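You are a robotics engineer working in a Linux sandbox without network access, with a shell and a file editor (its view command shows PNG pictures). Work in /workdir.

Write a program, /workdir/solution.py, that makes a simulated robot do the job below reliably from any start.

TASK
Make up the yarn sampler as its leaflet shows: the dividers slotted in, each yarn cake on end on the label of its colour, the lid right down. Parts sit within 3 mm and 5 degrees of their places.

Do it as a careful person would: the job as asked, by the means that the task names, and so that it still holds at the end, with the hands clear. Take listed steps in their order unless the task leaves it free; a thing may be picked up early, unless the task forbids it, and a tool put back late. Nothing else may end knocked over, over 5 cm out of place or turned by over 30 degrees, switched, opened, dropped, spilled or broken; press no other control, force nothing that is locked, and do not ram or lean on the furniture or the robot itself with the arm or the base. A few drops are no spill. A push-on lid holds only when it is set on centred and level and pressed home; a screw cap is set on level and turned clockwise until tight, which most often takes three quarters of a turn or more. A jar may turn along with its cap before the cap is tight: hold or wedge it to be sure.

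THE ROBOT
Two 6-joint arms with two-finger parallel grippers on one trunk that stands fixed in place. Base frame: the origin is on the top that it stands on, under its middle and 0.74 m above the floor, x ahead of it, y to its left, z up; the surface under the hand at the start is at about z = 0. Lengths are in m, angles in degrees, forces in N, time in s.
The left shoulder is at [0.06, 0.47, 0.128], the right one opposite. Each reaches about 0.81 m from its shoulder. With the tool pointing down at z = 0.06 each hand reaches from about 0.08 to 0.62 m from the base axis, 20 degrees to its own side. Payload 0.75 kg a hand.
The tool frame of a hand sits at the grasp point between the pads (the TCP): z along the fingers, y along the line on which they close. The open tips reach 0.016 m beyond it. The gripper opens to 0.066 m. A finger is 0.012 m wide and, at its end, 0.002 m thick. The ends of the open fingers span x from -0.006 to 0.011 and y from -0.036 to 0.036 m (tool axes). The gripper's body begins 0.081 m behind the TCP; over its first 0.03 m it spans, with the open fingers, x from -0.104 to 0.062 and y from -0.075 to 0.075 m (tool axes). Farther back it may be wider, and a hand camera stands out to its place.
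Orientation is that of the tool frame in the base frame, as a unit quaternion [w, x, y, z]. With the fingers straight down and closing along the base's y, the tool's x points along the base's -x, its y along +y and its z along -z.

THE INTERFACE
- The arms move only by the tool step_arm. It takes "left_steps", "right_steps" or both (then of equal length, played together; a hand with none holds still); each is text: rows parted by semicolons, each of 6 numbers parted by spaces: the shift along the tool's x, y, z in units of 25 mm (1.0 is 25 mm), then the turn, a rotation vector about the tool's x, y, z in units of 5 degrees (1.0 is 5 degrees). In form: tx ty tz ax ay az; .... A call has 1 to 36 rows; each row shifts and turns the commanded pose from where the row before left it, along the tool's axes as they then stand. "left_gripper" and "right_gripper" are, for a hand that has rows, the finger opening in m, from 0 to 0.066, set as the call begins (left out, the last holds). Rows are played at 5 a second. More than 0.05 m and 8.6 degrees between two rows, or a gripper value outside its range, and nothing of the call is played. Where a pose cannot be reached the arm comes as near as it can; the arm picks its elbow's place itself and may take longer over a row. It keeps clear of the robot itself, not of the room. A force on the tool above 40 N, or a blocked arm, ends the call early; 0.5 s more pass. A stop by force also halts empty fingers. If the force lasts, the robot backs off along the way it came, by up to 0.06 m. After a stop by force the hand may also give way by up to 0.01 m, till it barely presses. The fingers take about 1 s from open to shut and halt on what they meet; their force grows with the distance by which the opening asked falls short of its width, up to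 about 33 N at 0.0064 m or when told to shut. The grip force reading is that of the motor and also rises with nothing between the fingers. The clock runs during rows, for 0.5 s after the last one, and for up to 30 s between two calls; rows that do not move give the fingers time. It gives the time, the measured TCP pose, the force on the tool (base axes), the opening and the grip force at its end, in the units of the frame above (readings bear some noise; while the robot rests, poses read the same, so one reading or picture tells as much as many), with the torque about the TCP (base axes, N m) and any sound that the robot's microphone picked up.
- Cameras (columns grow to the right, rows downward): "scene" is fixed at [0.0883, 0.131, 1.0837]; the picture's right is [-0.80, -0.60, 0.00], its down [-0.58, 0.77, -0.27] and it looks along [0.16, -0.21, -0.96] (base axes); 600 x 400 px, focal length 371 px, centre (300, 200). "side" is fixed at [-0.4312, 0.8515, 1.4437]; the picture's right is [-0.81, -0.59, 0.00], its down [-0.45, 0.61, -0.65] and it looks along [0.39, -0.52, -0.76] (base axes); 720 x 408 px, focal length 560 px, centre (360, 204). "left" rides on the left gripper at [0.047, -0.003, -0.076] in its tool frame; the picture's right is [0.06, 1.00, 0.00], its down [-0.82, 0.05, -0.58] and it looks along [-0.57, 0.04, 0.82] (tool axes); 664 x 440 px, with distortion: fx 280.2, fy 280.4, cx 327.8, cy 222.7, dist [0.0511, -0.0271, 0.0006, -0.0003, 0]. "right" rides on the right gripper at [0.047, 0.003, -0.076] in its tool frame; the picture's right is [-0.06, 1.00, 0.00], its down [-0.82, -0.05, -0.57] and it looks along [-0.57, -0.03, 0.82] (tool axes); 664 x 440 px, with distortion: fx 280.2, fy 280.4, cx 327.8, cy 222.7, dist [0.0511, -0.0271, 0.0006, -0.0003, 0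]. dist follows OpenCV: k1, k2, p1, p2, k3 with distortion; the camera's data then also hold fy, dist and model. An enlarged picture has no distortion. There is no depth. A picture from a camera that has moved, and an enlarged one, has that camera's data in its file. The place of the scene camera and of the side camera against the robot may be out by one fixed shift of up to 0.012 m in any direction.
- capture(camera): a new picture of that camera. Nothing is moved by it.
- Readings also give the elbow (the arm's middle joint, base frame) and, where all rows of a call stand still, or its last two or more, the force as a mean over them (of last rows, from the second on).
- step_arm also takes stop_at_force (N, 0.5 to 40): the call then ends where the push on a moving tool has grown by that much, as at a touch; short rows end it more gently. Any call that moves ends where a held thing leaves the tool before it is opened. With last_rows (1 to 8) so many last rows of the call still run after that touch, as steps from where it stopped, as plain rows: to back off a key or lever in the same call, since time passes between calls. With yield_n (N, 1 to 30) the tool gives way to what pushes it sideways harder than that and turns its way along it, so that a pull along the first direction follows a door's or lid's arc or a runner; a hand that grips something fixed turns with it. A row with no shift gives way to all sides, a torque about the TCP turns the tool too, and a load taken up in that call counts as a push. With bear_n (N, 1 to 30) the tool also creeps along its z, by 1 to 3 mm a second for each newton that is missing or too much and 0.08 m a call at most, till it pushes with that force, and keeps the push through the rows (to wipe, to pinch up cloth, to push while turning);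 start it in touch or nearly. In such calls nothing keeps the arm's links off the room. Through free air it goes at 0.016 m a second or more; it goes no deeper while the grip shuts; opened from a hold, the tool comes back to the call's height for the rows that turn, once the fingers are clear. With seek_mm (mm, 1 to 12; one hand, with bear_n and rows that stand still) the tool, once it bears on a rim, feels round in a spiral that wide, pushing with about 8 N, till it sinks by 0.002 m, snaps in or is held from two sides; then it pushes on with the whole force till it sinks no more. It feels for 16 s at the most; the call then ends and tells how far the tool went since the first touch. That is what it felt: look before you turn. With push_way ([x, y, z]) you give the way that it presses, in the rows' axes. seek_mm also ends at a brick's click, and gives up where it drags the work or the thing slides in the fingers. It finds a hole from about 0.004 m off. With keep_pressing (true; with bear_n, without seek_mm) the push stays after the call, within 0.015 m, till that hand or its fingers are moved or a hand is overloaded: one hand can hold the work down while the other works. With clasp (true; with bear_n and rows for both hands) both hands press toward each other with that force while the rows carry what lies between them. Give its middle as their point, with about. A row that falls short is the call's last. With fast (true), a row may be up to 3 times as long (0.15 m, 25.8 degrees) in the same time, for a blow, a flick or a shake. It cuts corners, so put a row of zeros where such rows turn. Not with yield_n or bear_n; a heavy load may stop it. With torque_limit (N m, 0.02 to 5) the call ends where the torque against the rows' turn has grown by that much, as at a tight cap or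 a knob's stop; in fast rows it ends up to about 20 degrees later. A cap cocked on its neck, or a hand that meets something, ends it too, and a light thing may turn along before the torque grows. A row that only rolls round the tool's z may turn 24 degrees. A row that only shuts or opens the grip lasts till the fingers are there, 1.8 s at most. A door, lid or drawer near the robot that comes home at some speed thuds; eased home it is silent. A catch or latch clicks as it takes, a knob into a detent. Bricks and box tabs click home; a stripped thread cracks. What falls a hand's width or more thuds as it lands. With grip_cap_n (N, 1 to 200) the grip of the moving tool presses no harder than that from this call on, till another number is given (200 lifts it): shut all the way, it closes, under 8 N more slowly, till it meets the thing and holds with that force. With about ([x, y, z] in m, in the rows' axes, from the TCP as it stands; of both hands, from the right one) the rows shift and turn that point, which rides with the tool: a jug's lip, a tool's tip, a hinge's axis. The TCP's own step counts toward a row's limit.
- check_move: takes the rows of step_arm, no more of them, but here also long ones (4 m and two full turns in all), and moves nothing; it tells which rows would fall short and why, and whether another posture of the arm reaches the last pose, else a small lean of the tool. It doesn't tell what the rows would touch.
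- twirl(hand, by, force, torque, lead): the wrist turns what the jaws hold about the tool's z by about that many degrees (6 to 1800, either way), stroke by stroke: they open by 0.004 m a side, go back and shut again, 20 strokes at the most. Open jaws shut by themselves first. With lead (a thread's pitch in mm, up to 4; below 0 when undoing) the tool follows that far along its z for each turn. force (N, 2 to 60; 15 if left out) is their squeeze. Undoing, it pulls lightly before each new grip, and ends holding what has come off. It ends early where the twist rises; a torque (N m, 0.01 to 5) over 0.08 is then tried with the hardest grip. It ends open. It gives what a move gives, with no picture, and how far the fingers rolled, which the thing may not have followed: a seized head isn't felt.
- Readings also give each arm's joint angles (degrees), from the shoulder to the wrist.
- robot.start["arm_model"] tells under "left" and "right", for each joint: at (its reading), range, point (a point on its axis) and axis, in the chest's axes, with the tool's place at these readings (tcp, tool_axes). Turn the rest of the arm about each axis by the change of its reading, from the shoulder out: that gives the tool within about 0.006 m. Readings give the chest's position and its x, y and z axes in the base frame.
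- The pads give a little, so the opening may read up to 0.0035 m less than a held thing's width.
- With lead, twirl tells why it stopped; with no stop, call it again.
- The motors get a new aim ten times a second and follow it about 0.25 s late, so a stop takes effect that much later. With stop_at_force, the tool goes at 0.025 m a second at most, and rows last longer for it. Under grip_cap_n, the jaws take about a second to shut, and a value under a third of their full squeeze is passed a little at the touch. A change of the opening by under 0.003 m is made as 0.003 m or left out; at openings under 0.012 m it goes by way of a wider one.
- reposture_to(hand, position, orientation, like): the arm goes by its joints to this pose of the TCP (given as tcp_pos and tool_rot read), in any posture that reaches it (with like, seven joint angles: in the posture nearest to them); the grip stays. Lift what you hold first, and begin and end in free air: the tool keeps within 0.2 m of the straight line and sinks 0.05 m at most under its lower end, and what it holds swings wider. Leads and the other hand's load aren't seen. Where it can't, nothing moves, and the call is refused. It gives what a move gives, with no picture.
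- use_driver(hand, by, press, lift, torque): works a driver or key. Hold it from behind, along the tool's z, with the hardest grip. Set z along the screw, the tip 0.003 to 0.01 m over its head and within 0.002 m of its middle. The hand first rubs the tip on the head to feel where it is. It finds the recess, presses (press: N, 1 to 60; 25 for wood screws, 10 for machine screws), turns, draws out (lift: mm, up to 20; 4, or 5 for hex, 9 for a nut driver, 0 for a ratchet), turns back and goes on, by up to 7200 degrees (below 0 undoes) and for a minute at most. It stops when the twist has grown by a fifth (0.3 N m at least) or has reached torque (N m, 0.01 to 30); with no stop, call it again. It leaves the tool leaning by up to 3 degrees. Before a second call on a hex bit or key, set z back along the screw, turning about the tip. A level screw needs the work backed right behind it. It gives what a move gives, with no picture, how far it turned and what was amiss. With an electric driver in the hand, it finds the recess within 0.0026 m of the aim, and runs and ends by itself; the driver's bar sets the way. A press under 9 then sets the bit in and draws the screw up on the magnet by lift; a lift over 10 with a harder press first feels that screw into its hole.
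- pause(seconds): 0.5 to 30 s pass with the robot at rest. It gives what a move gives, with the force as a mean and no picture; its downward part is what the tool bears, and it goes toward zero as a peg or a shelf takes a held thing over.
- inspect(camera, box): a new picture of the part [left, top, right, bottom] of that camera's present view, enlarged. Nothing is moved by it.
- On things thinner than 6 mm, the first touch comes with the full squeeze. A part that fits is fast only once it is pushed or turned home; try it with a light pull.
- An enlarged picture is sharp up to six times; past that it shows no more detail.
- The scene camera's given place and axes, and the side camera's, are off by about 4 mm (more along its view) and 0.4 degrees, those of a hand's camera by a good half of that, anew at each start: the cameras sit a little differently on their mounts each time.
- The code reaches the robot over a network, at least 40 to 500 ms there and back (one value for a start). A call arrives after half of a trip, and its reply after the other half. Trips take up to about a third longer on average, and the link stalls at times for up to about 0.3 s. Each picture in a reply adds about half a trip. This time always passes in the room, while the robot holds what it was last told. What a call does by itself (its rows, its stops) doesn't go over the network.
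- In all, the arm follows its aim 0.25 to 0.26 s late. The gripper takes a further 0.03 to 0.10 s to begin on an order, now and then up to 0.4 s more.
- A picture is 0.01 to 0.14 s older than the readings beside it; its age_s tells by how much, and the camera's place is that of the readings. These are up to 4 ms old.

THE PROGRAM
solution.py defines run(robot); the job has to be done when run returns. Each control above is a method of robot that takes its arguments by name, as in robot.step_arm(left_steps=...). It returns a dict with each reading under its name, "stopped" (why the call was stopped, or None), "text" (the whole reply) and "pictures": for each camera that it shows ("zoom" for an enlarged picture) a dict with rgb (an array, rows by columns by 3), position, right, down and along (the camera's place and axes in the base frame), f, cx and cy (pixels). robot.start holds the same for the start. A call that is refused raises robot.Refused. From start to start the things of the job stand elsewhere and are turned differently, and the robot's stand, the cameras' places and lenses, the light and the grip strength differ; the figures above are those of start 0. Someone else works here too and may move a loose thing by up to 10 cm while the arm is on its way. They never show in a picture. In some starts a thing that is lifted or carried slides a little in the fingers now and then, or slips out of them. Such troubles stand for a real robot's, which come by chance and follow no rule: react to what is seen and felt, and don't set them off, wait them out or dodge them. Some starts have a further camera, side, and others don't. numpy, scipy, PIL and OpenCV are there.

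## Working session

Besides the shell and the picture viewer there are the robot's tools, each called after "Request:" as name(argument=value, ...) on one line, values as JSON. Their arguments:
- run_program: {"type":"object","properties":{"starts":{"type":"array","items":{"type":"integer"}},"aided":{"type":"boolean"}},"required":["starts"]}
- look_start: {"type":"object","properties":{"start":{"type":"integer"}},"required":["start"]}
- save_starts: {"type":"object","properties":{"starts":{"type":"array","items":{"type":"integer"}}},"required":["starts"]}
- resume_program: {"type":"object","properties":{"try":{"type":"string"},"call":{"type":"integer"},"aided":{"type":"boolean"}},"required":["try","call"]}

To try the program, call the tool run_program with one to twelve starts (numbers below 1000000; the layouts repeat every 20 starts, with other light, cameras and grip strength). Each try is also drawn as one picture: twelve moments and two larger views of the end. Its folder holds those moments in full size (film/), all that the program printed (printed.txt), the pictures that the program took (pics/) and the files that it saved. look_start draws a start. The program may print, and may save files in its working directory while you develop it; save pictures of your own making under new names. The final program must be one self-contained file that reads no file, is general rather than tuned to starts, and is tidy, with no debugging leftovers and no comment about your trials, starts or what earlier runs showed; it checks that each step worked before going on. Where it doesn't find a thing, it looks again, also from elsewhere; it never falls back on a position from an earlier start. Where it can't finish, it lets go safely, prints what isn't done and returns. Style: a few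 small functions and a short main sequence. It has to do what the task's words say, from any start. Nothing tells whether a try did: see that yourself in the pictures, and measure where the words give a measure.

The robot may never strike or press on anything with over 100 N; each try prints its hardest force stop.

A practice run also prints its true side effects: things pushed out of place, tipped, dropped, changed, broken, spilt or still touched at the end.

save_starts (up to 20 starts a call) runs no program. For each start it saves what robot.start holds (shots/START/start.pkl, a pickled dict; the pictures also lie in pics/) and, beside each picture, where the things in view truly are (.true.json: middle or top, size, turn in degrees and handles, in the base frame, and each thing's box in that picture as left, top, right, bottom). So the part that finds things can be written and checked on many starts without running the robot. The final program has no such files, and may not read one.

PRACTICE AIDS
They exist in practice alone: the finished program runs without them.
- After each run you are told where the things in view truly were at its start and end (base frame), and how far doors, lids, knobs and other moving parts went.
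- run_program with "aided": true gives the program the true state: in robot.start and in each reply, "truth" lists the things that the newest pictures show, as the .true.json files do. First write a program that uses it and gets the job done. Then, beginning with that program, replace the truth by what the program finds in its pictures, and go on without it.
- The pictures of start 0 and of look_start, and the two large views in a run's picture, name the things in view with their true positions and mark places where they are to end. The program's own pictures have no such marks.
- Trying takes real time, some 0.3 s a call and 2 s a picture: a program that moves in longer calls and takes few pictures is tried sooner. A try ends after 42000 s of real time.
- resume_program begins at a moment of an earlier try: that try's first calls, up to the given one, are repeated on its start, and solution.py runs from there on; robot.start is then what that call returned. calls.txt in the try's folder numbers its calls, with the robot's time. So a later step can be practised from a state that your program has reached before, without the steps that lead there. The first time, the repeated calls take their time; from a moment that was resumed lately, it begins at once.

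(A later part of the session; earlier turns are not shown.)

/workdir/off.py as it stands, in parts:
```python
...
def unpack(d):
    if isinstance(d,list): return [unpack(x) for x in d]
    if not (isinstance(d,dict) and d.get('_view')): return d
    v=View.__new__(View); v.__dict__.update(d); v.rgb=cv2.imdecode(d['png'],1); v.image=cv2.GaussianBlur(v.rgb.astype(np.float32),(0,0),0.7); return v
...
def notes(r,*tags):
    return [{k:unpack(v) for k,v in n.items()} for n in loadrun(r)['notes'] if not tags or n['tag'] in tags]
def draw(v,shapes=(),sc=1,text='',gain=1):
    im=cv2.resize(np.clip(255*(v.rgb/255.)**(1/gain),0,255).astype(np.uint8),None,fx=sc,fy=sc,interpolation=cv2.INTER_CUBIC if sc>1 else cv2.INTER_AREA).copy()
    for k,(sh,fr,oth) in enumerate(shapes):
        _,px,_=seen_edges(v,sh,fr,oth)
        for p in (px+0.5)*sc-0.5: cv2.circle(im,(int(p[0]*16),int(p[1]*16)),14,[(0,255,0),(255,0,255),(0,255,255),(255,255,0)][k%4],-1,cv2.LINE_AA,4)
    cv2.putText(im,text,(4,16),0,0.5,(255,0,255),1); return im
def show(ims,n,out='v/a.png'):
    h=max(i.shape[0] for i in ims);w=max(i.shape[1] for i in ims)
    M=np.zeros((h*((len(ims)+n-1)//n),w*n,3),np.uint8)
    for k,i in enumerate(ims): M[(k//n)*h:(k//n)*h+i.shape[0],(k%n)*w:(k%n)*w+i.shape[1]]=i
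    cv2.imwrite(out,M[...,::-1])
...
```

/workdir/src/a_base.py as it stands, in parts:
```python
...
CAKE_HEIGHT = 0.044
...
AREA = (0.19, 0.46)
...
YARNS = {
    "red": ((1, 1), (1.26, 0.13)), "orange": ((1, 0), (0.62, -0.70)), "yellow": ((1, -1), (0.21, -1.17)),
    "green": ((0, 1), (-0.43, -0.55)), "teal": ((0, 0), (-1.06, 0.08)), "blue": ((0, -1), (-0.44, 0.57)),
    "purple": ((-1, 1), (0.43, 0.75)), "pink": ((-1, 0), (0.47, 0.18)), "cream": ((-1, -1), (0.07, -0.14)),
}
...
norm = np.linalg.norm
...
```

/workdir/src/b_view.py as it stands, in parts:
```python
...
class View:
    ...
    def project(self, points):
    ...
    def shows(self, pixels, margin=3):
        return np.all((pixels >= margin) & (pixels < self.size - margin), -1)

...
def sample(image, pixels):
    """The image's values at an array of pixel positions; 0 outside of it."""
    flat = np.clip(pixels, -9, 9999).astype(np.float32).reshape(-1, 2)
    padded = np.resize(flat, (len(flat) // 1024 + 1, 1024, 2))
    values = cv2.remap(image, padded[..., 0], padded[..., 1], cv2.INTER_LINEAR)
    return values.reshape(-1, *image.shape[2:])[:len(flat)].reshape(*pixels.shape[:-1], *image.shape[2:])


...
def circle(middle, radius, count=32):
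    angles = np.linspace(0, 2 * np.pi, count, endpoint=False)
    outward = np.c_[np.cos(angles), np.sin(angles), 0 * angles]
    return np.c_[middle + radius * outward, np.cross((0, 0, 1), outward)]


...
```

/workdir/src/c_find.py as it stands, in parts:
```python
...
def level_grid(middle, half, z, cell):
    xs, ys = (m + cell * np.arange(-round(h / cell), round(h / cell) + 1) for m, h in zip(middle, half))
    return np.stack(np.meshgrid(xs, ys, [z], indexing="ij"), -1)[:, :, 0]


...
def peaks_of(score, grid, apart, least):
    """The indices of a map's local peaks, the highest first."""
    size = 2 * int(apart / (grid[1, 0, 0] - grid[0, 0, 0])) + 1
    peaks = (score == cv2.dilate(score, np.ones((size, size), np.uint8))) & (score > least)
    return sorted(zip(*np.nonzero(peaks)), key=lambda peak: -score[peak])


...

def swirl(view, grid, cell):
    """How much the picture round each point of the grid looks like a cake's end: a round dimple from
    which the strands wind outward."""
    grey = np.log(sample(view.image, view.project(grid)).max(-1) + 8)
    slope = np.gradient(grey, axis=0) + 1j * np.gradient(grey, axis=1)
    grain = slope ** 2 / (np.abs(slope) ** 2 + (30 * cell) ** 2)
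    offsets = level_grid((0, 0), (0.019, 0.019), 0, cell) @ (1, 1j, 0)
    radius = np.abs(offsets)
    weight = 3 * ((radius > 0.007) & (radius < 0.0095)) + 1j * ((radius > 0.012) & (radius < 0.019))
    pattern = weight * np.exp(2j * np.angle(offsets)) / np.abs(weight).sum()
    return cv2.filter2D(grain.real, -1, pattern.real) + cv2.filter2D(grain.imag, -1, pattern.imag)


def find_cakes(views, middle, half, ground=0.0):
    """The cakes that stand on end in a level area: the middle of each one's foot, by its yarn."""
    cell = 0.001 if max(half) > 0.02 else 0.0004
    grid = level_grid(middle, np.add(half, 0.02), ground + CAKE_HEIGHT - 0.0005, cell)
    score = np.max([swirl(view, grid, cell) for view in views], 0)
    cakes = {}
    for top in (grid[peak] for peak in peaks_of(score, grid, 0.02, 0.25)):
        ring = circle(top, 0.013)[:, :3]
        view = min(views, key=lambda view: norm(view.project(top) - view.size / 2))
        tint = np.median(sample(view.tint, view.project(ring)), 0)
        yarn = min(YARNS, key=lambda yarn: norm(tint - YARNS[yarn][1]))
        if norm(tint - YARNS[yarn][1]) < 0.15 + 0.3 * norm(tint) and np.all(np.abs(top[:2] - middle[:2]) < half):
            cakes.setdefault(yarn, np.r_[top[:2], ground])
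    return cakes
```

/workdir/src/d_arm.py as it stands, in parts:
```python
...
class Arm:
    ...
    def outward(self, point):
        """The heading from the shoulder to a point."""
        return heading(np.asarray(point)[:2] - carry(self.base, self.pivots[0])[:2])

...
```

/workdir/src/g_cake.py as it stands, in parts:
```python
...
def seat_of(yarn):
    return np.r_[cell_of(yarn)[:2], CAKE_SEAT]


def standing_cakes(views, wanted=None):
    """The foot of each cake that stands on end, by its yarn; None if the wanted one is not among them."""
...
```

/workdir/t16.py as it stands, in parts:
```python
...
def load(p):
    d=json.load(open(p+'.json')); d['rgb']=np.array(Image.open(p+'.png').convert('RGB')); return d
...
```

View /workdir/v/a.png

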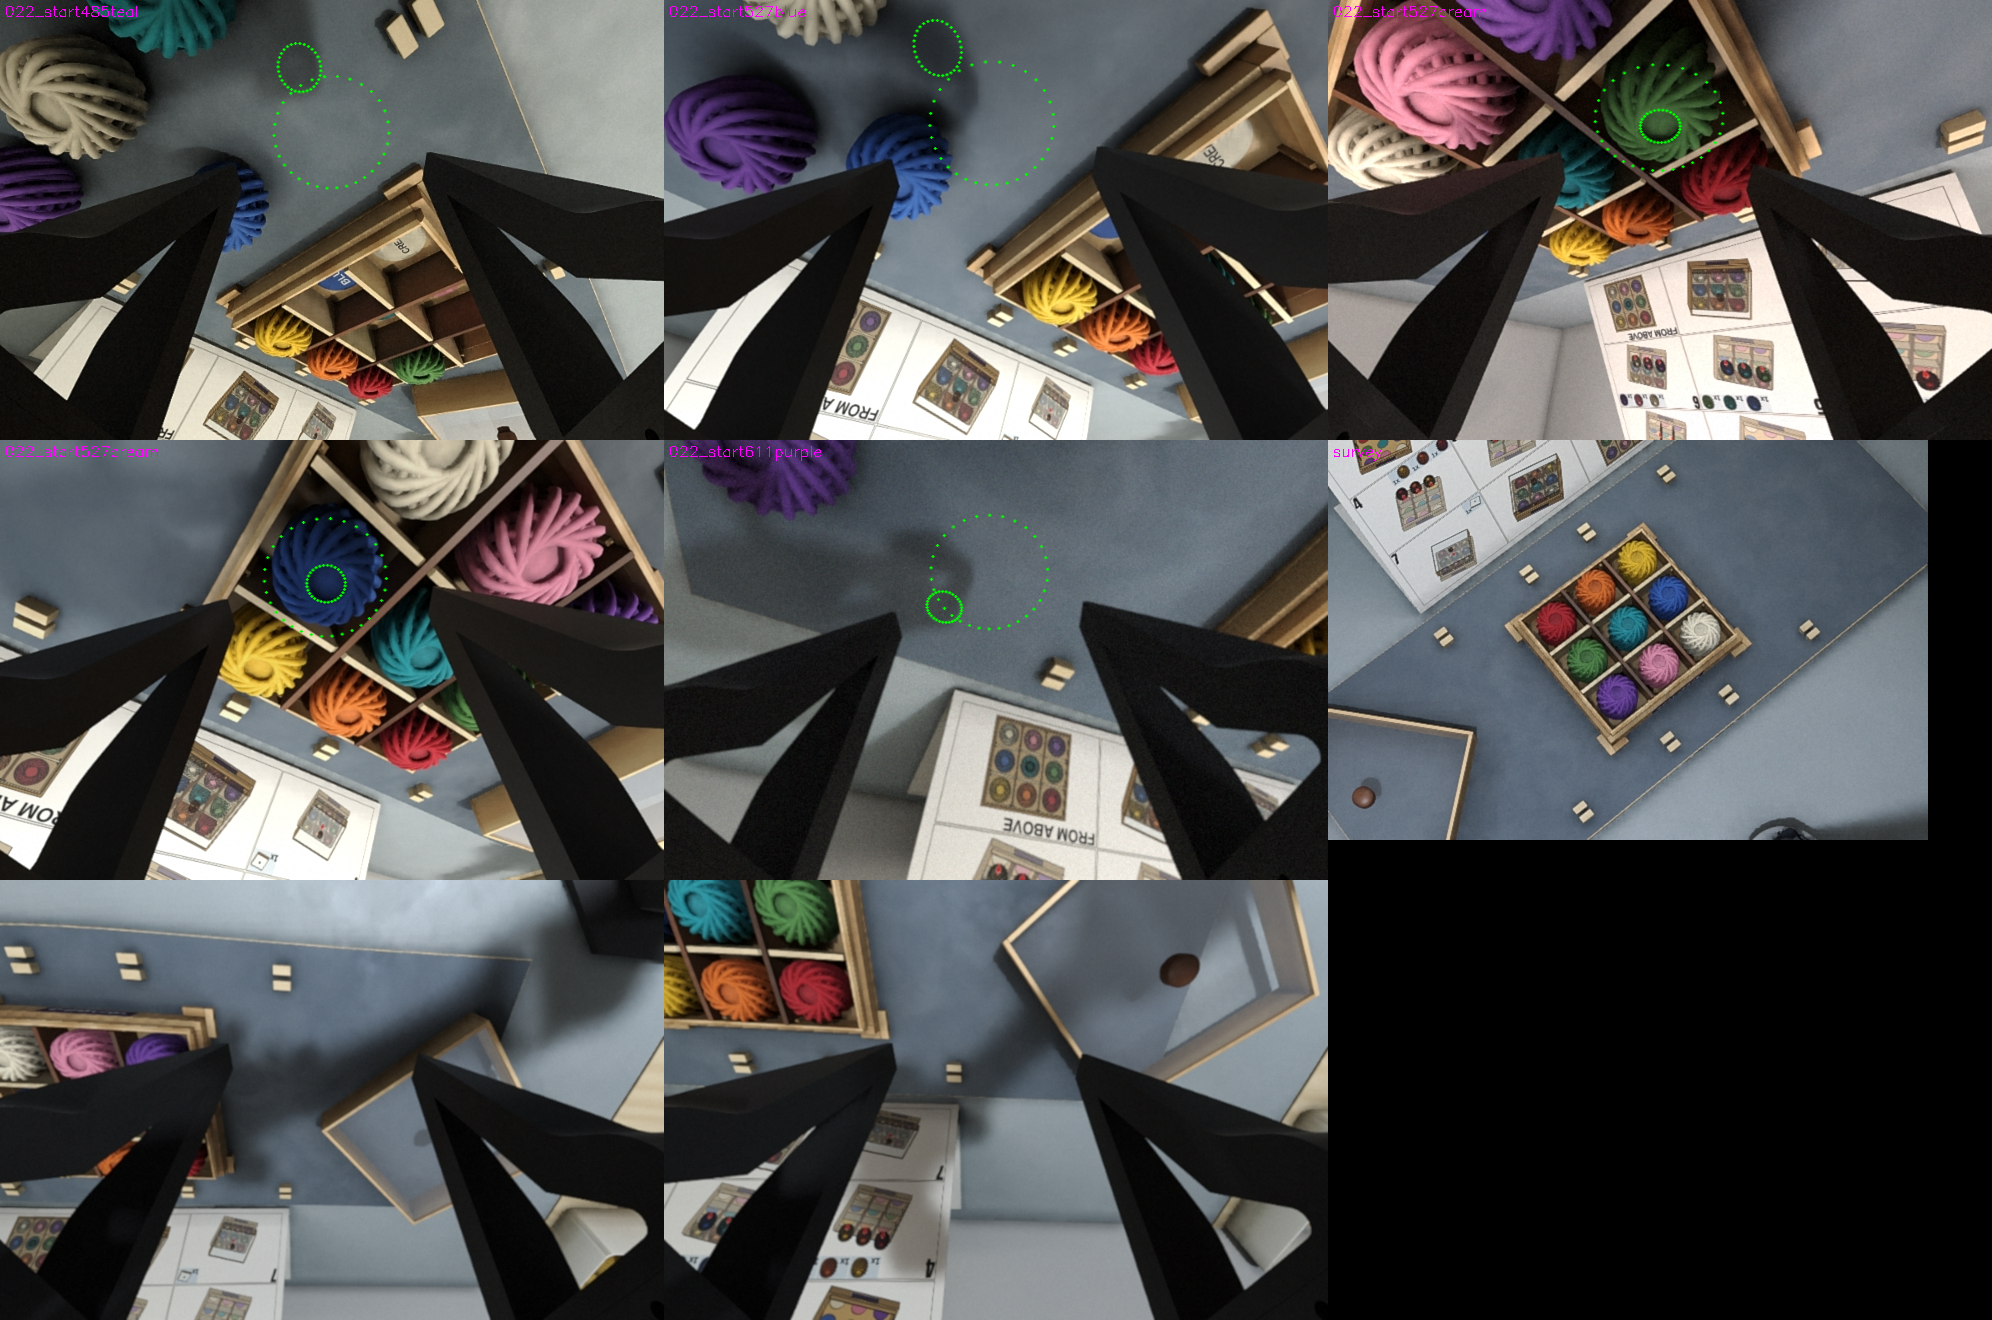

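```bash
cd /workdir && grep -n "cream" runs/022_start527/log.txt | head -20; cat > t38.py <<'E'
from off import *
N=notes('022_start527','survey')
ims=[]
for n in N[-4:-1]:
    print({k:(v*1e3).round().tolist() for k,v in n['cakes'].items()})
    views=n['views']
    c=find_cakes(views,(0,0),AREA); print(' coarse',{k:(v*1e3).round().tolist() for k,v in c.items()})
    for y in ('green','blue','cream'):
        top=seat_of(y)+(0,0,0.0435)
        print('  ',y,[ (np.median(sample(v.tint,v.project(circle(top,0.013)[:,:3])),0).round(2).tolist(),round(norm(v.project(top)-v.size/2))) for v in views])
ims=[draw(v) for v in views]
show(ims,3)
E
python t38.py
```

```text
307:== the cream cake 496
310:  scene cream [  58.  -193.4   -5.1]
312:    cake cream [  -2.  -257.4    0. ] [ 1.2 -0.4  0. ]
313:  gripped the cream cake right 0.049 12.3
314:    cake cream [  -0.8 -257.8    0. ] [ 0.  -0.8  0. ]
316:    cake cream [-61.46 -64.42  63.6 ] [-0.4  0.4  0. ]
319:    cake cream [-60.42 -64.22   7.06] [-0.4  0.4  0. ]
327:  scene cream [ 60.  128.8   0. ]
331:    cake cream [ 0.  64.8  5.1] None
332:Setback: the cream cake is not where it should be
338:  scene cream [59.8 -0.8  0. ]
342:    cake cream [ -0.2 -64.8   5.1] None
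343:Setback: the cream cake is not where it should be
350:  scene cream [59.4 -0.6  0. ]
354:    cake cream [ -0.6 -64.6   5.1] None
355:Setback: the cream cake is not where it should be
362:  scene cream [59.4 -0.8  0. ]
365:    cake cream [ -0.6 -64.8   5.1] None
366:Setback: the cream cake is not where it should be
367:Not done: the cream cake, the check of the cakes, the lid
{'green': [0.0, 64.0, 5.0], 'purple': [-59.0, 65.0, 5.0], 'blue': [-1.0, -64.0, 5.0], 'teal': [-0.0, 0.0, 5.0], 'red': [58.0, 64.0, 5.0], 'pink': [-60.0, -0.0, 5.0], 'yellow': [59.0, -63.0, 5.0], 'orange': [59.0, -1.0, 5.0]}
 coarse {'green': [2.0, 65.0, 0.0], 'purple': [-57.0, 65.0, 0.0], 'blue': [1.0, -64.0, 0.0], 'teal': [1.0, 0.0, 0.0], 'red': [60.0, 65.0, 0.0], 'pink': [-58.0, 0.0, 0.0], 'yellow': [61.0, -63.0, 0.0], 'orange': [61.0, -1.0, 0.0]}
   green [([0.0, 0.0], 398), ([-0.33000001311302185, -0.5299999713897705], 70), ([-0.36000001430511475, -0.49000000953674316], 257)]
   blue [([-0.4099999964237213, 0.4399999976158142], 256), ([-0.41999998688697815, 0.44999998807907104], 73), ([0.0, 0.0], 399)]
   cream [([0.03999999910593033, -0.07999999821186066], 260), ([0.03999999910593033, -0.07999999821186066], 88), ([0.0, 0.0], 402)]
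{'cream': [-1.0, -65.0, 5.0]}
 coarse {'cream': [-1.0, -61.0, 0.0]}
   green [([0.009999999776482582, -0.03999999910593033], 168), ([-0.3799999952316284, -0.5], 289), ([0.0, 0.0], 289), ([0.0, 0.0], 417)]
   blue [([0.03999999910593033, -0.029999999329447746], 304), ([0.0, 0.0], 430), ([0.019999999552965164, -0.019999999552965164], 156), ([-0.4399999976158142, 0.5199999809265137], 279)]
   cream [([0.0, -0.0], 335), ([0.0, 0.0], 545), ([-0.009999999776482582, 0.009999999776482582], 172), ([0.0, 0.0], 378)]
{'green': [0.0, 64.0, 5.0], 'purple': [-59.0, 65.0, 5.0], 'blue': [-1.0, -64.0, 5.0], 'teal': [-0.0, 0.0, 5.0], 'red': [58.0, 64.0, 5.0], 'pink': [-60.0, -0.0, 5.0], 'yellow': [59.0, -63.0, 5.0], 'orange': [59.0, -1.0, 5.0]}
 coarse {'green': [2.0, 65.0, 0.0], 'purple': [-57.0, 65.0, 0.0], 'blue': [1.0, -64.0, 0.0], 'teal': [1.0, 0.0, 0.0], 'red': [60.0, 65.0, 0.0], 'pink': [-58.0, 0.0, 0.0], 'yellow': [61.0, -63.0, 0.0], 'orange': [61.0, -1.0, 0.0]}
   green [([0.0, 0.0], 398), ([-0.33000001311302185, -0.5299999713897705], 70), ([-0.36000001430511475, -0.49000000953674316], 257)]
   blue [([-0.41999998688697815, 0.4399999976158142], 256), ([-0.41999998688697815, 0.4399999976158142], 73), ([0.0, 0.0], 399)]
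   cream [([0.03999999910593033, -0.07999999821186066], 260), ([0.03999999910593033, -0.07999999821186066], 88), ([0.0, 0.0], 402)]
```

View /workdir/v/a.png

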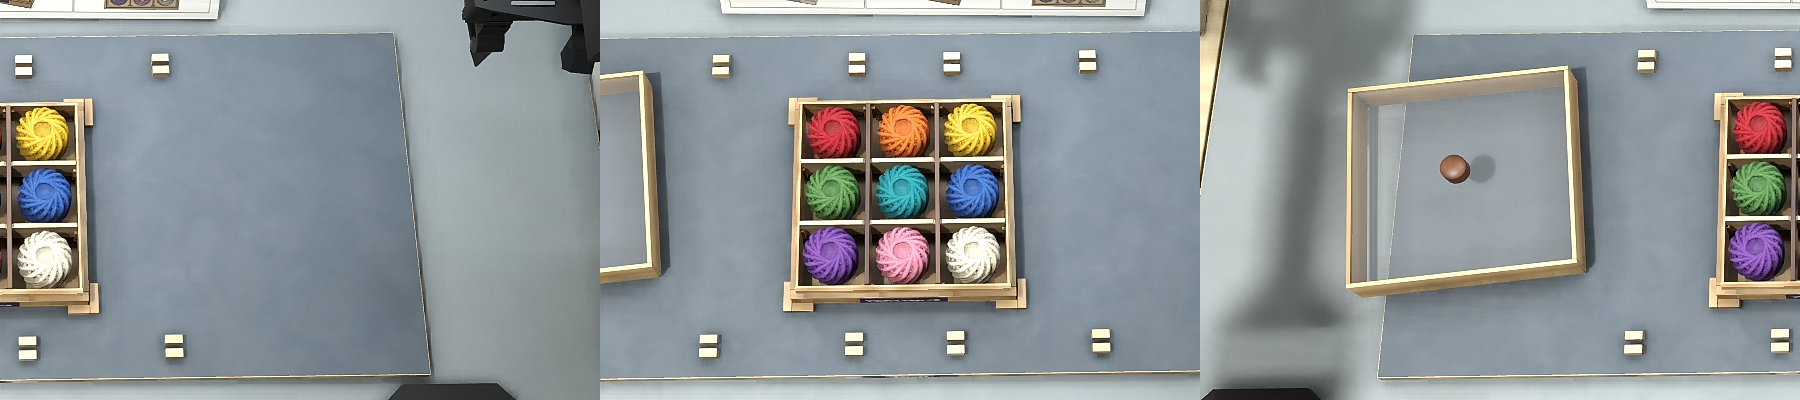

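```bash
cd /workdir && cat > t39.py <<'E'
from off import *
import pickle,os
# benchmark set
if not os.path.exists('bench_cakes.pkl'):
    S=[]
    for d in sorted(glob.glob('runs/02[0-2]*')):
        N=[n for n in pickle.load(open(d+'/notes.pkl','rb'))['notes'] if n['tag']=='survey' and len(n['views'])==3]
        if len(N)<10: continue
        for n in (N[0],N[len(N)//2],N[-1]): S.append((d[5:],n['views'],n['cakes']))
    pickle.dump(S,open('bench_cakes.pkl','wb'))
S=[(r,unpack(v),c) for r,v,c in pickle.load(open('bench_cakes.pkl','rb'))]
def make(chan,floor,loc,sig=0.004):
    def sw(view,grid,cell):
        c=sample(view.image,view.project(grid))
        grey=np.log({'max':c.max(-1),'mean':c.mean(-1)}[chan]+8)
        slope=np.gradient(grey,axis=0)+1j*np.gradient(grey,axis=1)
        p=np.abs(slope)**2
        grain=slope**2/(p+(floor*cell)**2+loc*cv2.GaussianBlur(p,(0,0),sig/cell))
        offsets = level_grid((0, 0), (0.019, 0.019), 0, cell) @ (1, 1j, 0)
        radius = np.abs(offsets)
        weight = 3 * ((radius > 0.007) & (radius < 0.0095)) + 1j * ((radius > 0.012) & (radius < 0.019))
        pattern = weight * np.exp(2j * np.angle(offsets)) / np.abs(weight).sum()
        return cv2.filter2D(grain.real, -1, pattern.real) + cv2.filter2D(grain.imag, -1, pattern.imag)
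    return sw
if __name__=='__main__':
  grid=level_grid((0,0),np.add(AREA,0.02),CAKE_HEIGHT+0.002,0.001)
  for args in [('max',30,0),('mean',30,0),('mean',10,0),('mean',5,0.2),('mean',2,0.1),('max',5,0.2),('mean',3,0)]:
    sw=make(*args); T=[];F=[]
    for r,views,c in S[::2]+[s for s in S if s[0] in('022_start527','022_start611')]:
        sc=np.max([sw(v,grid,0.001) for v in views],0)
        P=peaks_of(sc,grid,0.02,0.05)
        known=[c.get(y,seat_of(y)) for y in YARNS]
        near=lambda p:min(norm((grid[p]-k)[:2]) for k in known)
        for y,k in zip(YARNS,known): T.append((max([sc[p] for p in P if norm((grid[p]-k)[:2])<0.004],default=0),r,y))
        F.append((max(sc[p] for p in P if near(p)>0.004),r))
    T.sort();F.sort()
    print(args,'true',np.percentile([t[0] for t in T],[0,1,5,50]),[t[1:] for t in T[:3]],'false',np.percentile([f[0] for f in F],[50,90,100]))
E
python t39.py
```

```text
('max', 30, 0) true [0.   0.   0.26 0.39] [('020_start10', 'red'), ('020_start11', 'purple'), ('020_start12', 'red')] false [0.29 0.35 0.44]
('mean', 30, 0) true [0.   0.   0.25 0.43] [('020_start10', 'red'), ('020_start11', 'purple'), ('020_start12', 'red')] false [0.28 0.39 0.48]
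('mean', 10, 0) true [0.   0.   0.38 0.51] [('020_start10', 'red'), ('020_start11', 'purple'), ('020_start12', 'red')] false [0.33 0.47 0.57]
('mean', 5, 0.2) true [0.   0.   0.33 0.42] [('020_start10', 'red'), ('020_start11', 'purple'), ('020_start12', 'red')] false [0.26 0.39 0.46]
('mean', 2, 0.1) true [0.   0.   0.37 0.46] [('020_start10', 'red'), ('020_start11', 'purple'), ('020_start12', 'red')] false [0.29 0.43 0.51]
('max', 5, 0.2) true [0.   0.   0.32 0.41] [('020_start10', 'red'), ('020_start11', 'purple'), ('020_start12', 'red')] false [0.26 0.39 0.44]
('mean', 3, 0) true [0.   0.   0.41 0.53] [('020_start10', 'red'), ('020_start11', 'purple'), ('020_start12', 'red')] false [0.34 0.48 0.59]
```

```bash
cd /workdir && cat > t40.py <<'E'
from t39 import *
grid=level_grid((0,0),np.add(AREA,0.02),CAKE_HEIGHT+0.002,0.001)
S=[s for s in S if not s[0].startswith('020')]
for args in [('max',30,0),('mean',10,0),('mean',2,0.1),('mean',5,0)]:
    sw=make(*args); T=[];F=[]
    for r,views,c in S:
        best={}
        for v in views:
            sc=sw(v,grid,0.001)
            for p in peaks_of(sc,grid,0.02,0.1):
                top=grid[p]
                tint=np.median(sample(v.tint,v.project(circle(top,0.013)[:,:3])),0)
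                y=min(YARNS,key=lambda y:norm(tint-YARNS[y][1]))
                if norm(tint - YARNS[y][1]) > 0.15 + 0.3 * norm(tint): continue
                k=c.get(y,seat_of(y))
                if norm((top-k)[:2])<0.004: best[y]=max(best.get(y,0),sc[p])
                elif norm((top-k)[:2])>0.03: F.append((round(float(sc[p]),2),r,y,(top[:2]*1e3).round().tolist(),tint.round(2)))
        T+=[(round(float(best.get(y,0)),2),r,y) for y in YARNS]
    T.sort();F.sort(key=lambda f:-f[0])
    print(args,'true',np.percentile([t[0] for t in T],[0,1,5,50]),T[:5])
    for f in F[:5]: print('    ',f)
    print('     other',[f for f in F if f[2]!='cream'][:2])
E
python t40.py
```

```text
('max', 30, 0) true [0.   0.   0.   0.39] [(0.0, '022_start401', 'blue'), (0.0, '022_start401', 'green'), (0.0, '022_start401', 'orange'), (0.0, '022_start401', 'purple'), (0.0, '022_start401', 'red')]
     (0.34, '022_start464', 'cream', [-47.0, -44.0], array([ 0.19, -0.26], dtype=float32))
     (0.33, '021_start304', 'cream', [-43.0, -43.0], array([ 0.2 , -0.27], dtype=float32))
     (0.33, '021_start339', 'cream', [-45.0, -42.0], array([ 0.22, -0.27], dtype=float32))
     (0.33, '021_start339', 'cream', [-45.0, -42.0], array([ 0.23, -0.26], dtype=float32))
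     (0.33, '022_start464', 'cream', [-46.0, 21.0], array([ 0.19, -0.25], dtype=float32))
     other [(0.3, '022_start632', 'pink', [60.0, 65.0], array([0.58, 0.  ], dtype=float32)), (0.29, '022_start632', 'pink', [60.0, 65.0], array([0.55, 0.05], dtype=float32))]
('mean', 10, 0) true [0.   0.   0.   0.51] [(0.0, '022_start401', 'blue'), (0.0, '022_start401', 'green'), (0.0, '022_start401', 'orange'), (0.0, '022_start401', 'purple'), (0.0, '022_start401', 'red')]
     (0.43, '022_start632', 'cream', [8.0, 0.0], array([ 0.07, -0.07], dtype=float32))
     (0.42, '022_start422', 'cream', [7.0, -2.0], array([-0.01, -0.07], dtype=float32))
     (0.42, '022_start632', 'pink', [60.0, 65.0], array([0.55, 0.05], dtype=float32))
     (0.41, '022_start632', 'pink', [60.0, 65.0], array([0.58, 0.  ], dtype=float32))
     (0.4, '022_start401', 'cream', [-58.0, -64.0], array([ 0.05, -0.09], dtype=float32))
     other [(0.42, '022_start632', 'pink', [60.0, 65.0], array([0.55, 0.05], dtype=float32)), (0.41, '022_start632', 'pink', [60.0, 65.0], array([0.58, 0.  ], dtype=float32))]
('mean', 2, 0.1) true [0.   0.   0.   0.46] [(0.0, '022_start401', 'blue'), (0.0, '022_start401', 'green'), (0.0, '022_start401', 'orange'), (0.0, '022_start401', 'purple'), (0.0, '022_start401', 'red')]
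     (0.42, '022_start632', 'pink', [60.0, 65.0], array([0.55, 0.05], dtype=float32))
     (0.41, '022_start632', 'pink', [60.0, 65.0], array([0.58, 0.  ], dtype=float32))
     (0.39, '022_start401', 'cream', [-58.0, -64.0], array([ 0.05, -0.09], dtype=float32))
     (0.39, '022_start464', 'pink', [61.0, 66.0], array([0.53, 0.05], dtype=float32))
     (0.38, '022_start401', 'cream', [-58.0, -64.0], array([ 0.05, -0.13], dtype=float32))
     other [(0.42, '022_start632', 'pink', [60.0, 65.0], array([0.55, 0.05], dtype=float32)), (0.41, '022_start632', 'pink', [60.0, 65.0], array([0.58, 0.  ], dtype=float32))]
('mean', 5, 0) true [0.   0.   0.   0.52] [(0.0, '022_start401', 'blue'), (0.0, '022_start401', 'green'), (0.0, '022_start401', 'orange'), (0.0, '022_start401', 'purple'), (0.0, '022_start401', 'red')]
     (0.45, '022_start632', 'cream', [8.0, 0.0], array([ 0.07, -0.07], dtype=float32))
     (0.45, '022_start632', 'pink', [60.0, 65.0], array([0.55, 0.05], dtype=float32))
     (0.44, '022_start422', 'cream', [7.0, -2.0], array([-0.01, -0.07], dtype=float32))
     (0.44, '022_start632', 'pink', [60.0, 65.0], array([0.58, 0.  ], dtype=float32))
     (0.43, '022_start590', 'cream', [-60.0, -62.0], array([ 0.07, -0.13], dtype=float32))
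     other [(0.45, '022_start632', 'pink', [60.0, 65.0], array([0.55, 0.05], dtype=float32)), (0.44, '022_start632', 'pink', [60.0, 65.0], array([0.58, 0.  ], dtype=float32))]
```

```bash
cd /workdir && cat > t41.py <<'E'
from t39 import *
grid=level_grid((0,0),np.add(AREA,0.02),CAKE_HEIGHT+0.002,0.001);cell=0.001
S=[s for s in S if not s[0].startswith('020')]
offsets = level_grid((0, 0), (0.019, 0.019), 0, cell) @ (1, 1j, 0)
radius = np.abs(offsets); ang=np.angle(offsets)
rows=[]
for r,views,c in S:
    for vi,v in enumerate(views):
        grey=np.log(sample(v.image,v.project(grid)).mean(-1)+8)
        slope=np.gradient(grey,axis=0)+1j*np.gradient(grey,axis=1)
        grain=slope**2/(np.abs(slope)**2+(8*cell)**2)
        sc=make('mean',8,0)(v,grid,cell)
        for p in peaks_of(sc,grid,0.02,0.15):
            top=grid[p]
            if min(p)<19 or p[0]>=grid.shape[0]-19 or p[1]>=grid.shape[1]-19: continue
            if not v.shows(v.project(top),25): continue
            tint=np.median(sample(v.tint,v.project(circle(top,0.013)[:,:3])),0)
            y=min(YARNS,key=lambda y:norm(tint-YARNS[y][1]))
            if norm(tint - YARNS[y][1]) > 0.15 + 0.3 * norm(tint): continue
            k=c.get(y,seat_of(y)); d=norm((top-k)[:2])
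            g=grain[p[0]-19:p[0]+20,p[1]-19:p[1]+20]*np.exp(-2j*ang)
            ring=g[(radius>0.007)&(radius<0.0095)].mean(); m=(radius>0.012)&(radius<0.019)
            quad=[g[m&(((ang+np.pi)//(np.pi/2))%4==q)].mean().imag for q in range(4)]
            rows.append((d<0.007,d>0.03,sc[p],ring.real,g[m].mean().imag,g[m].mean().real,min(quad),r,y,d))
import pickle;pickle.dump(rows,open('rows.pkl','wb'))
T=np.array([x[2:7] for x in rows if x[0]]);F=np.array([x[2:7] for x in rows if x[1]])
print('score ring spiral spiralRe minquad');print(len(T));print(np.percentile(T,[0,1,5,50,100],axis=0));print(len(F));print(np.percentile(F,[50,95,99,100],axis=0))
print([ (x[7],x[8],round(x[9]*1e3,1)) for x in rows if x[0] and x[9]>0.004][:12])
print([ (x[7],x[8],np.round(x[2:7],2)) for x in sorted([x for x in rows if x[0]],key=lambda x:x[4])[:5]])
print([ (x[7],x[8],np.round(x[2:7],2),round(x[9]*1e3)) for x in sorted([x for x in rows if x[1]],key=lambda x:-x[4])[:5]])
E
python t41.py
```

```text
score ring spiral spiralRe minquad
953
[[ 0.31  0.42  0.08 -0.08 -0.12]
 [ 0.35  0.5   0.16 -0.06  0.05]
 [ 0.4   0.55  0.26 -0.05  0.16]
 [ 0.5   0.67  0.4   0.01  0.34]
 [ 0.62  0.91  0.56  0.35  0.51]]
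2439
[[ 0.21  0.36  0.11  0.02 -0.35]
 [ 0.31  0.71  0.21  0.27 -0.07]
 [ 0.36  0.83  0.29  0.44  0.07]
 [ 0.44  0.91  0.35  0.52  0.27]]
[]
[('022_start401', 'cream', array([ 0.39,  0.88,  0.08,  0.31, -0.12])), ('022_start485', 'cream', array([0.41, 0.88, 0.11, 0.33, 0.02])), ('022_start485', 'cream', array([ 0.41,  0.88,  0.12,  0.35, -0.02])), ('022_start401', 'cream', array([ 0.42,  0.89,  0.12,  0.33, -0.02])), ('022_start569', 'pink', array([ 0.31,  0.62,  0.12,  0.24, -0.03]))]
[('022_start527', 'cream', array([ 0.24,  0.08,  0.35, -0.15, -0.32]), 176), ('022_start527', 'cream', array([ 0.25,  0.1 ,  0.34, -0.14, -0.29]), 176), ('022_start632', 'pink', array([0.43, 0.61, 0.32, 0.06, 0.24]), 137), ('021_start220', 'cream', array([ 0.39,  0.48,  0.32,  0.17, -0.25]), 539), ('022_start527', 'cream', array([ 0.24,  0.12,  0.32, -0.14, -0.34]), 176)]
```

```bash
cd /workdir && cat > t42.py <<'E'
from t39 import *
ims=[]
for r,views,c in S:
    if r in('022_start401','022_start569','022_start632','022_start485'):
        print(r,{k:(v[:2]*1e3).round().tolist() for k,v in c.items() if k in('cream','pink','red')})
        ims.append(draw(views[1],text=r)[40:360,130:470])
show(ims,6)
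E
python t42.py
```

```text
022_start401 {'cream': [-1.0, -255.0], 'pink': [-83.0, -337.0], 'red': [-1.0, -337.0]}
022_start401 {'pink': [-84.0, -337.0], 'cream': [-2.0, -255.0], 'red': [61.0, 63.0]}
022_start401 {'cream': [6.0, -2.0], 'pink': [-60.0, 0.0]}
022_start485 {'pink': [-83.0, -338.0], 'cream': [-2.0, -256.0], 'red': [-1.0, -338.0]}
022_start485 {'cream': [-2.0, -256.0], 'pink': [-83.0, -338.0], 'red': [60.0, 64.0]}
022_start485 {'cream': [5.0, -6.0], 'pink': [-60.0, 1.0]}
022_start569 {'pink': [-83.0, -337.0], 'cream': [-1.0, -255.0], 'red': [-1.0, -337.0]}
022_start569 {'cream': [-2.0, -255.0], 'pink': [-83.0, -337.0], 'red': [60.0, 64.0]}
022_start569 {'cream': [-60.0, -63.0], 'pink': [-61.0, 1.0]}
022_start632 {'pink': [-83.0, -339.0], 'cream': [-2.0, -257.0], 'red': [-1.0, -339.0]}
022_start632 {'cream': [-1.0, -257.0], 'pink': [-83.0, -339.0], 'red': [59.0, 65.0]}
022_start632 {'cream': [-60.0, -63.0], 'pink': [-60.0, -1.0]}
```

View /workdir/v/a.png

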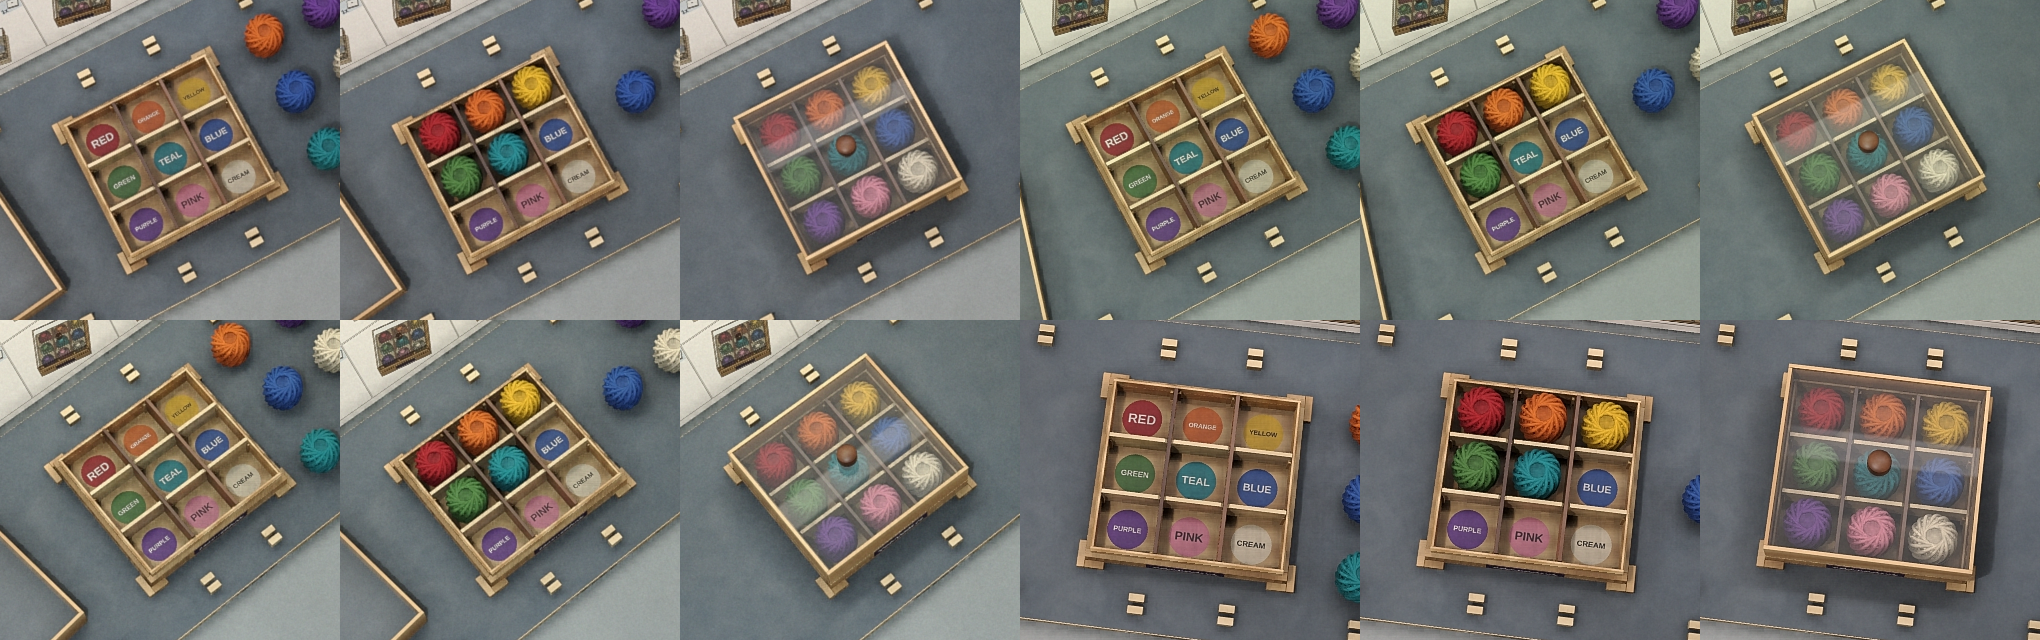

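```bash
cd /workdir && rm bench_cakes.pkl && sed -i 's/for n in (N\[0\],N\[len(N)\/\/2\],N\[-1\])/for n in (N[0],N[len(N)\/\/2],N[-2])/' t39.py && python t41.py
```

```text
score ring spiral spiralRe minquad
1103
[[ 0.3   0.42  0.14 -0.08 -0.05]
 [ 0.35  0.5   0.2  -0.06  0.1 ]
 [ 0.4   0.54  0.26 -0.04  0.17]
 [ 0.5   0.67  0.41  0.01  0.34]
 [ 0.62  0.87  0.56  0.22  0.51]]
2413
[[ 0.21  0.36  0.11  0.01 -0.35]
 [ 0.31  0.71  0.21  0.28 -0.08]
 [ 0.34  0.83  0.27  0.45 -0.02]
 [ 0.37  0.87  0.35  0.53  0.17]]
[]
[('022_start611', 'purple', array([0.34, 0.64, 0.14, 0.21, 0.09])), ('022_start611', 'red', array([0.36, 0.69, 0.16, 0.22, 0.07])), ('022_start611', 'teal', array([ 0.38,  0.71,  0.18,  0.17, -0.05])), ('022_start611', 'blue', array([0.32, 0.54, 0.19, 0.15, 0.1 ])), ('022_start611', 'pink', array([0.44, 0.84, 0.19, 0.14, 0.16]))]
[('022_start527', 'cream', array([ 0.24,  0.08,  0.35, -0.15, -0.32]), 176), ('022_start527', 'cream', array([ 0.25,  0.1 ,  0.34, -0.14, -0.29]), 176), ('022_start527', 'cream', array([ 0.24,  0.12,  0.32, -0.14, -0.34]), 176), ('022_start401', 'cream', array([ 0.29,  0.25,  0.32,  0.17, -0.22]), 254), ('021_start241', 'cream', array([ 0.27,  0.19,  0.32, -0.18, -0.08]), 187)]
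```

```bash
cd /workdir && cat > t43.py <<'E'
from t39 import *
grid=level_grid((0,0),np.add(AREA,0.02),CAKE_HEIGHT+0.002,0.001);cell=0.001
S=[s for s in S if not s[0].startswith('020')]
offsets = level_grid((0, 0), (0.019, 0.019), 0, cell) @ (1, 1j, 0)
radius = np.abs(offsets); ang=np.angle(offsets)
def resp(grain,w):
    p=w*np.exp(2j*ang)/np.abs(w).sum()
    return cv2.filter2D(grain.real,-1,p.real)+cv2.filter2D(grain.imag,-1,p.imag)
from collections import defaultdict
R=defaultdict(lambda:([],[]))
for r,views,c in S:
    best=defaultdict(dict)
    for vi,v in enumerate(views):
        px=v.project(grid)
        g0=np.log(sample(v.image,px).mean(-1)+8)
        for hp,fl in ((0,8),(2,6),(1.2,4)):
            grey=g0-cv2.GaussianBlur(g0,(0,0),hp) if hp else g0
            slope=np.gradient(grey,axis=0)+1j*np.gradient(grey,axis=1)
            grain=slope**2/(np.abs(slope)**2+(fl*cell)**2)
            ring=resp(grain,1.0*((radius>0.007)&(radius<0.0095))); m=(radius>0.012)&(radius<0.019)
            q=[resp(grain,1j*(m&(((ang+np.pi)//(np.pi/2))%4==k))) for k in range(4)]
            sp=np.mean(q,0); mq=np.min(q,0)
            for name,sc in (('prod',np.sqrt(np.maximum(ring,0)*np.maximum(sp,0))),('quad',np.sqrt(np.maximum(ring,0)*np.maximum(sp+mq,0)/2))):
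                key=(hp,fl,name)
                for p in peaks_of(np.float32(sc),grid,0.02,0.12):
                    top=grid[p]
                    tint=np.median(sample(v.tint,v.project(circle(top,0.013)[:,:3])),0)
                    y=min(YARNS,key=lambda y:norm(tint-YARNS[y][1]))
                    if norm(tint - YARNS[y][1]) > 0.15 + 0.3 * norm(tint): continue
                    k=c.get(y,seat_of(y)); d=norm((top-k)[:2])
                    if d<0.007: best[key][y]=max(best[key].get(y,0),sc[p])
                    elif d>0.03: R[key][1].append((round(float(sc[p]),2),r[4:],y,(top[:2]*1e3).round().tolist()))
    for key in best: R[key][0].extend((round(float(best[key].get(y,0)),2),r[4:],y) for y in YARNS)
for key,(T,F) in R.items():
    T.sort();F.sort(reverse=True)
    print(key,np.percentile([t[0] for t in T],[1,5,50]),T[:3],'\n      ',F[:3])
E
python t43.py
```

```text
(0, 8, 'prod') [0.41 0.45 0.53] [(0.34, 'start611', 'purple'), (0.39, 'start401', 'blue'), (0.4, 'start283', 'red')] 
       [(0.37, 'start220', 'cream', [71.0, 459.0]), (0.34, 'start632', 'cream', [-113.0, 455.0]), (0.34, 'start632', 'cream', [-113.0, 454.0])]
(0, 8, 'quad') [0.39 0.42 0.51] [(0.29, 'start611', 'purple'), (0.36, 'start611', 'teal'), (0.38, 'start283', 'red')] 
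       [(0.29, 'start506', 'cream', [-49.0, -41.0]), (0.27, 'start464', 'cream', [-44.0, -42.0]), (0.25, 'start443', 'cream', [55.0, -4.0])]
(2, 6, 'prod') [0.51 0.52 0.57] [(0.42, 'start527', 'cream'), (0.48, 'start590', 'cream'), (0.49, 'start283', 'red')] 
       [(0.31, 'start401', 'cream', [202.0, -124.0]), (0.3, 'start569', 'cream', [204.0, -128.0]), (0.3, 'start569', 'cream', [204.0, -128.0])]
(2, 6, 'quad') [0.47 0.49 0.54] [(0.39, 'start527', 'cream'), (0.45, 'start283', 'cream'), (0.45, 'start590', 'cream')] 
       [(0.23, 'start283', 'cream', [196.0, -131.0]), (0.22, 'start283', 'cream', [-112.0, 98.0]), (0.21, 'start611', 'cream', [-108.0, 96.0])]
(1.2, 4, 'prod') [0.5  0.52 0.56] [(0.43, 'start527', 'cream'), (0.49, 'start283', 'red'), (0.49, 'start339', 'red')] 
       [(0.29, 'start590', 'cream', [-92.0, -112.0]), (0.29, 'start569', 'cream', [206.0, -128.0]), (0.29, 'start422', 'cream', [77.0, -21.0])]
(1.2, 4, 'quad') [0.46 0.49 0.53] [(0.39, 'start527', 'cream'), (0.45, 'start241', 'red'), (0.45, 'start401', 'green')] 
       [(0.2, 'start220', 'cream', [2.0, 348.0]), (0.2, 'start149', 'cream', [-101.0, 93.0]), (0.2, 'start149', 'cream', [-104.0, 93.0])]
```

```bash
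cd /workdir && python - <<'E'
s=open('src/c_find.py').read()
i=s.index('def swirl(')
s=s[:i]+'''def swirl(view, grid, cell):
    """How much the picture round each point of the grid looks like a cake's end: a round dimple from
    which the strands wind outward."""
    grey = np.log(sample(view.image, view.project(grid)).mean(-1) + 8)
    grey -= cv2.GaussianBlur(grey, (0, 0), 0.0015 / cell)
    slope = np.gradient(grey, axis=0) + 1j * np.gradient(grey, axis=1)
    grain = slope ** 2 / (np.abs(slope) ** 2 + (5 * cell) ** 2)
    offsets, score = level_grid((0, 0), (0.019, 0.019), 0, cell) @ (1, 1j, 0), 1
    for inner, outer, slant in ((0.007, 0.0095, 0), (0.012, 0.019, np.pi / 4)):
        ring = (np.abs(offsets) > inner) & (np.abs(offsets) < outer)
        pattern = ring * np.exp(2j * (np.angle(offsets) + slant)) / ring.sum()
        score *= np.maximum(cv2.filter2D(grain.real, -1, pattern.real) + cv2.filter2D(grain.imag, -1, pattern.imag), 0)
    return np.sqrt(score)


def find_cakes(views, middle, half, ground=0.0):
    """The cakes that stand on end in a level area: the middle of each one's foot, by its yarn."""
    cell, least = (0.001, 0.34) if max(half) > 0.02 else (0.0004, 0.25)
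    grid, found = level_grid(middle, np.add(half, 0.02), ground + CAKE_HEIGHT - 0.0005, cell), []
    for view in views:
        score = swirl(view, grid, cell)
        for peak in peaks_of(score, grid, 0.02, least):
            top = grid[peak]
            tint = np.median(sample(view.tint, view.project(circle(top, 0.013)[:, :3])), 0)
            yarn = min(YARNS, key=lambda yarn: norm(tint - YARNS[yarn][1]))
            if norm(tint - YARNS[yarn][1]) < 0.15 + 0.3 * norm(tint) and np.all(np.abs(top[:2] - middle[:2]) < half):
                found.append((score[peak], yarn, np.r_[top[:2], ground]))
    SCORES[:] = found  #dev
    return {yarn: foot for _, yarn, foot in sorted(found, key=lambda entry: entry[0])}
SCORES = []  #dev
'''
open('src/c_find.py','w').write(s)
E
cat > t44.py <<'E'
from off import *
import pickle
D=[];SC=[];miss=[]
for d in sorted(glob.glob('runs/022*'))+sorted(glob.glob('runs/021*'))[:6]:
    for n in notes(d[5:],'cake')[::2]:
        if n['seen'] is None: continue
        f=n['foot']; s=find_cakes([n['view']],f,(0.015,0.015),n['seen'][2]).get(n['yarn'])
        if s is None: miss.append((d,n['yarn'],f)); continue
        D.append((s-n['seen'])[:2]*1e3); SC.append(max(x[0] for x in SCORES))
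D=np.array(D);print(len(D),miss,'diff',D.mean(0),D.std(0),np.abs(D).max(0),'score',np.percentile(SC,[0,1,5,50]))
D=[];miss=[];lo=[]
for r,views,c in pickle.load(open('bench_cakes.pkl','rb')):
    if r.startswith('020'): continue
    c2=standing_cakes(unpack(views))
    miss+=[(r,y) for y in YARNS if y not in c2]
    D+=[(c2[y]-c[y])[:2]*1e3 for y in c if y in c2]
D=np.array(D);print(len(D),miss,'diff',D.mean(0),D.std(0),np.abs(D).max(0))
for r in('022_start527','022_start611'):
    for n in [n for n in notes(r,'survey') if len(n['views'])==4][:2]:
        print(r,{k:((v-seat_of(k))[:2]*1e3).round(1).tolist() for k,v in standing_cakes(n['views']).items()})
E
python t44.py
```

```text
346 [] diff [-0.33 -0.33] [0.63 0.53] [2.4 2. ] score [0.28 0.31 0.36 0.49]
565 [] diff [-0.14 -0.21] [0.3  0.34] [1.  1.2]
022_start527 {'purple': [-0.6, -0.6], 'teal': [0.0, -1.2], 'green': [0.8, 1.6], 'blue': [0.0, -0.8], 'orange': [-1.4, 0.4], 'red': [-1.4, 1.0], 'yellow': [-0.8, 0.0]}
022_start527 {'teal': [0.8, -1.0], 'green': [0.4, 1.4], 'orange': [-1.8, 0.4], 'red': [-1.8, 1.6], 'blue': [-0.2, -0.8], 'yellow': [-0.8, 0.0]}
022_start611 {'purple': [6.0, -2.6], 'orange': [1.2, 1.0], 'cream': [-1.0, 1.2], 'teal': [0.4, -2.4], 'pink': [-0.4, 1.4], 'green': [-1.4, 0.2], 'blue': [0.2, -0.2], 'yellow': [-0.6, -0.4], 'red': [-1.8, -0.8]}
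022_start611 {'purple': [6.0, -2.6], 'pink': [-0.4, 1.4], 'teal': [0.4, -2.4], 'green': [-1.4, -0.6], 'orange': [0.8, 1.0], 'blue': [0.0, -0.2], 'yellow': [-0.2, -1.2], 'red': [-1.8, -0.8]}
```

```bash
cd /workdir && grep -l truly runs/022_start401/* 2>/dev/null; cat > t45.py <<'E'
from off import *
import pickle,re
# end truth of run 022 (mm), relative to the dividers
T={'401':('304 365 -13 -77','395 18 395 -44 395 -108 335 19 334 -44 334 -108 274 19 274 -45 275 -109'),
'422':('304 364 -13 -77','394 20 393 -45 394 -108 334 20 335 -44 334 -109 274 19 274 -45 275 -109'),
'443':('304 364 -12 -76','395 22 394 -43 394 -107 334 21 334 -44 334 -107 274 21 274 -44 274 -107'),
'464':('305 365 -11 -75','395 22 396 -42 394 -107 335 22 335 -43 334 -109 275 21 275 -43 275 -107'),
'485':('304 364 -12 -76','394 19 394 -44 395 -108 335 19 334 -45 334 -108 273 20 274 -44 274 -109'),
'506':('304 365 -13 -77','394 19 396 -43 395 -109 334 19 335 -43 334 -109 275 20 275 -45 275 -108'),
'527':('305 364 -11 -75','393 21 393 -44 394 -106 334 21 334 -43 334 -107 276 22 275 -43 274 -107'),
'548':('304 364 -12 -76','395 19 395 -43 394 -108 333 20 335 -44 334 -107 274 19 274 -44 276 -108'),
'569':('304 364 -12 -76','395 20 395 -43 395 -108 334 20 335 -43 334 -107 276 21 274 -44 275 -108'),
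'590':('304 364 -11 -75','393 20 393 -42 394 -107 334 21 335 -43 334 -107 275 22 274 -43 274 -107'),
'611':('305 366 -11 -75','394 20 397 -43 395 -108 334 20 335 -44 335 -107 276 20 275 -43 275 -107'),
'632':('305 364 -12 -76','393 21 395 -43 393 -107 334 19 334 -43 334 -107 275 20 274 -45 274 -107')}
O=[];N=[];A=[]
for s,(d,c) in T.items():
    d=np.array(d.split(),float);c=np.array(c.split(),float).reshape(9,2)-(d[:2].mean(),d[2:].mean())
    n=[n for n in notes('022_start'+s,'survey') if len(n['views'])==3][-2]
    new=standing_cakes(n['views'])
    for y,t in zip(YARNS,c):
        A.append(t-seat_of(y)[:2]*1e3)
        if y in n['cakes']: O.append(n['cakes'][y][:2]*1e3-t);N.append(new[y][:2]*1e3-t)
for k,x in(('old',O),('new',N),('true off',A)): x=np.array(x);print(k,x.mean(0),x.std(0),norm(x,axis=1).max())
E
python t45.py
```

```text
runs/022_start401/solution.py
old [-0.15  0.21] [0.39 0.51] 1.697056274847718
new [-0.25  0.07] [0.48 0.61] 2.0615528128088303
true off [0.04 0.21] [0.75 0.76] 2.5
```

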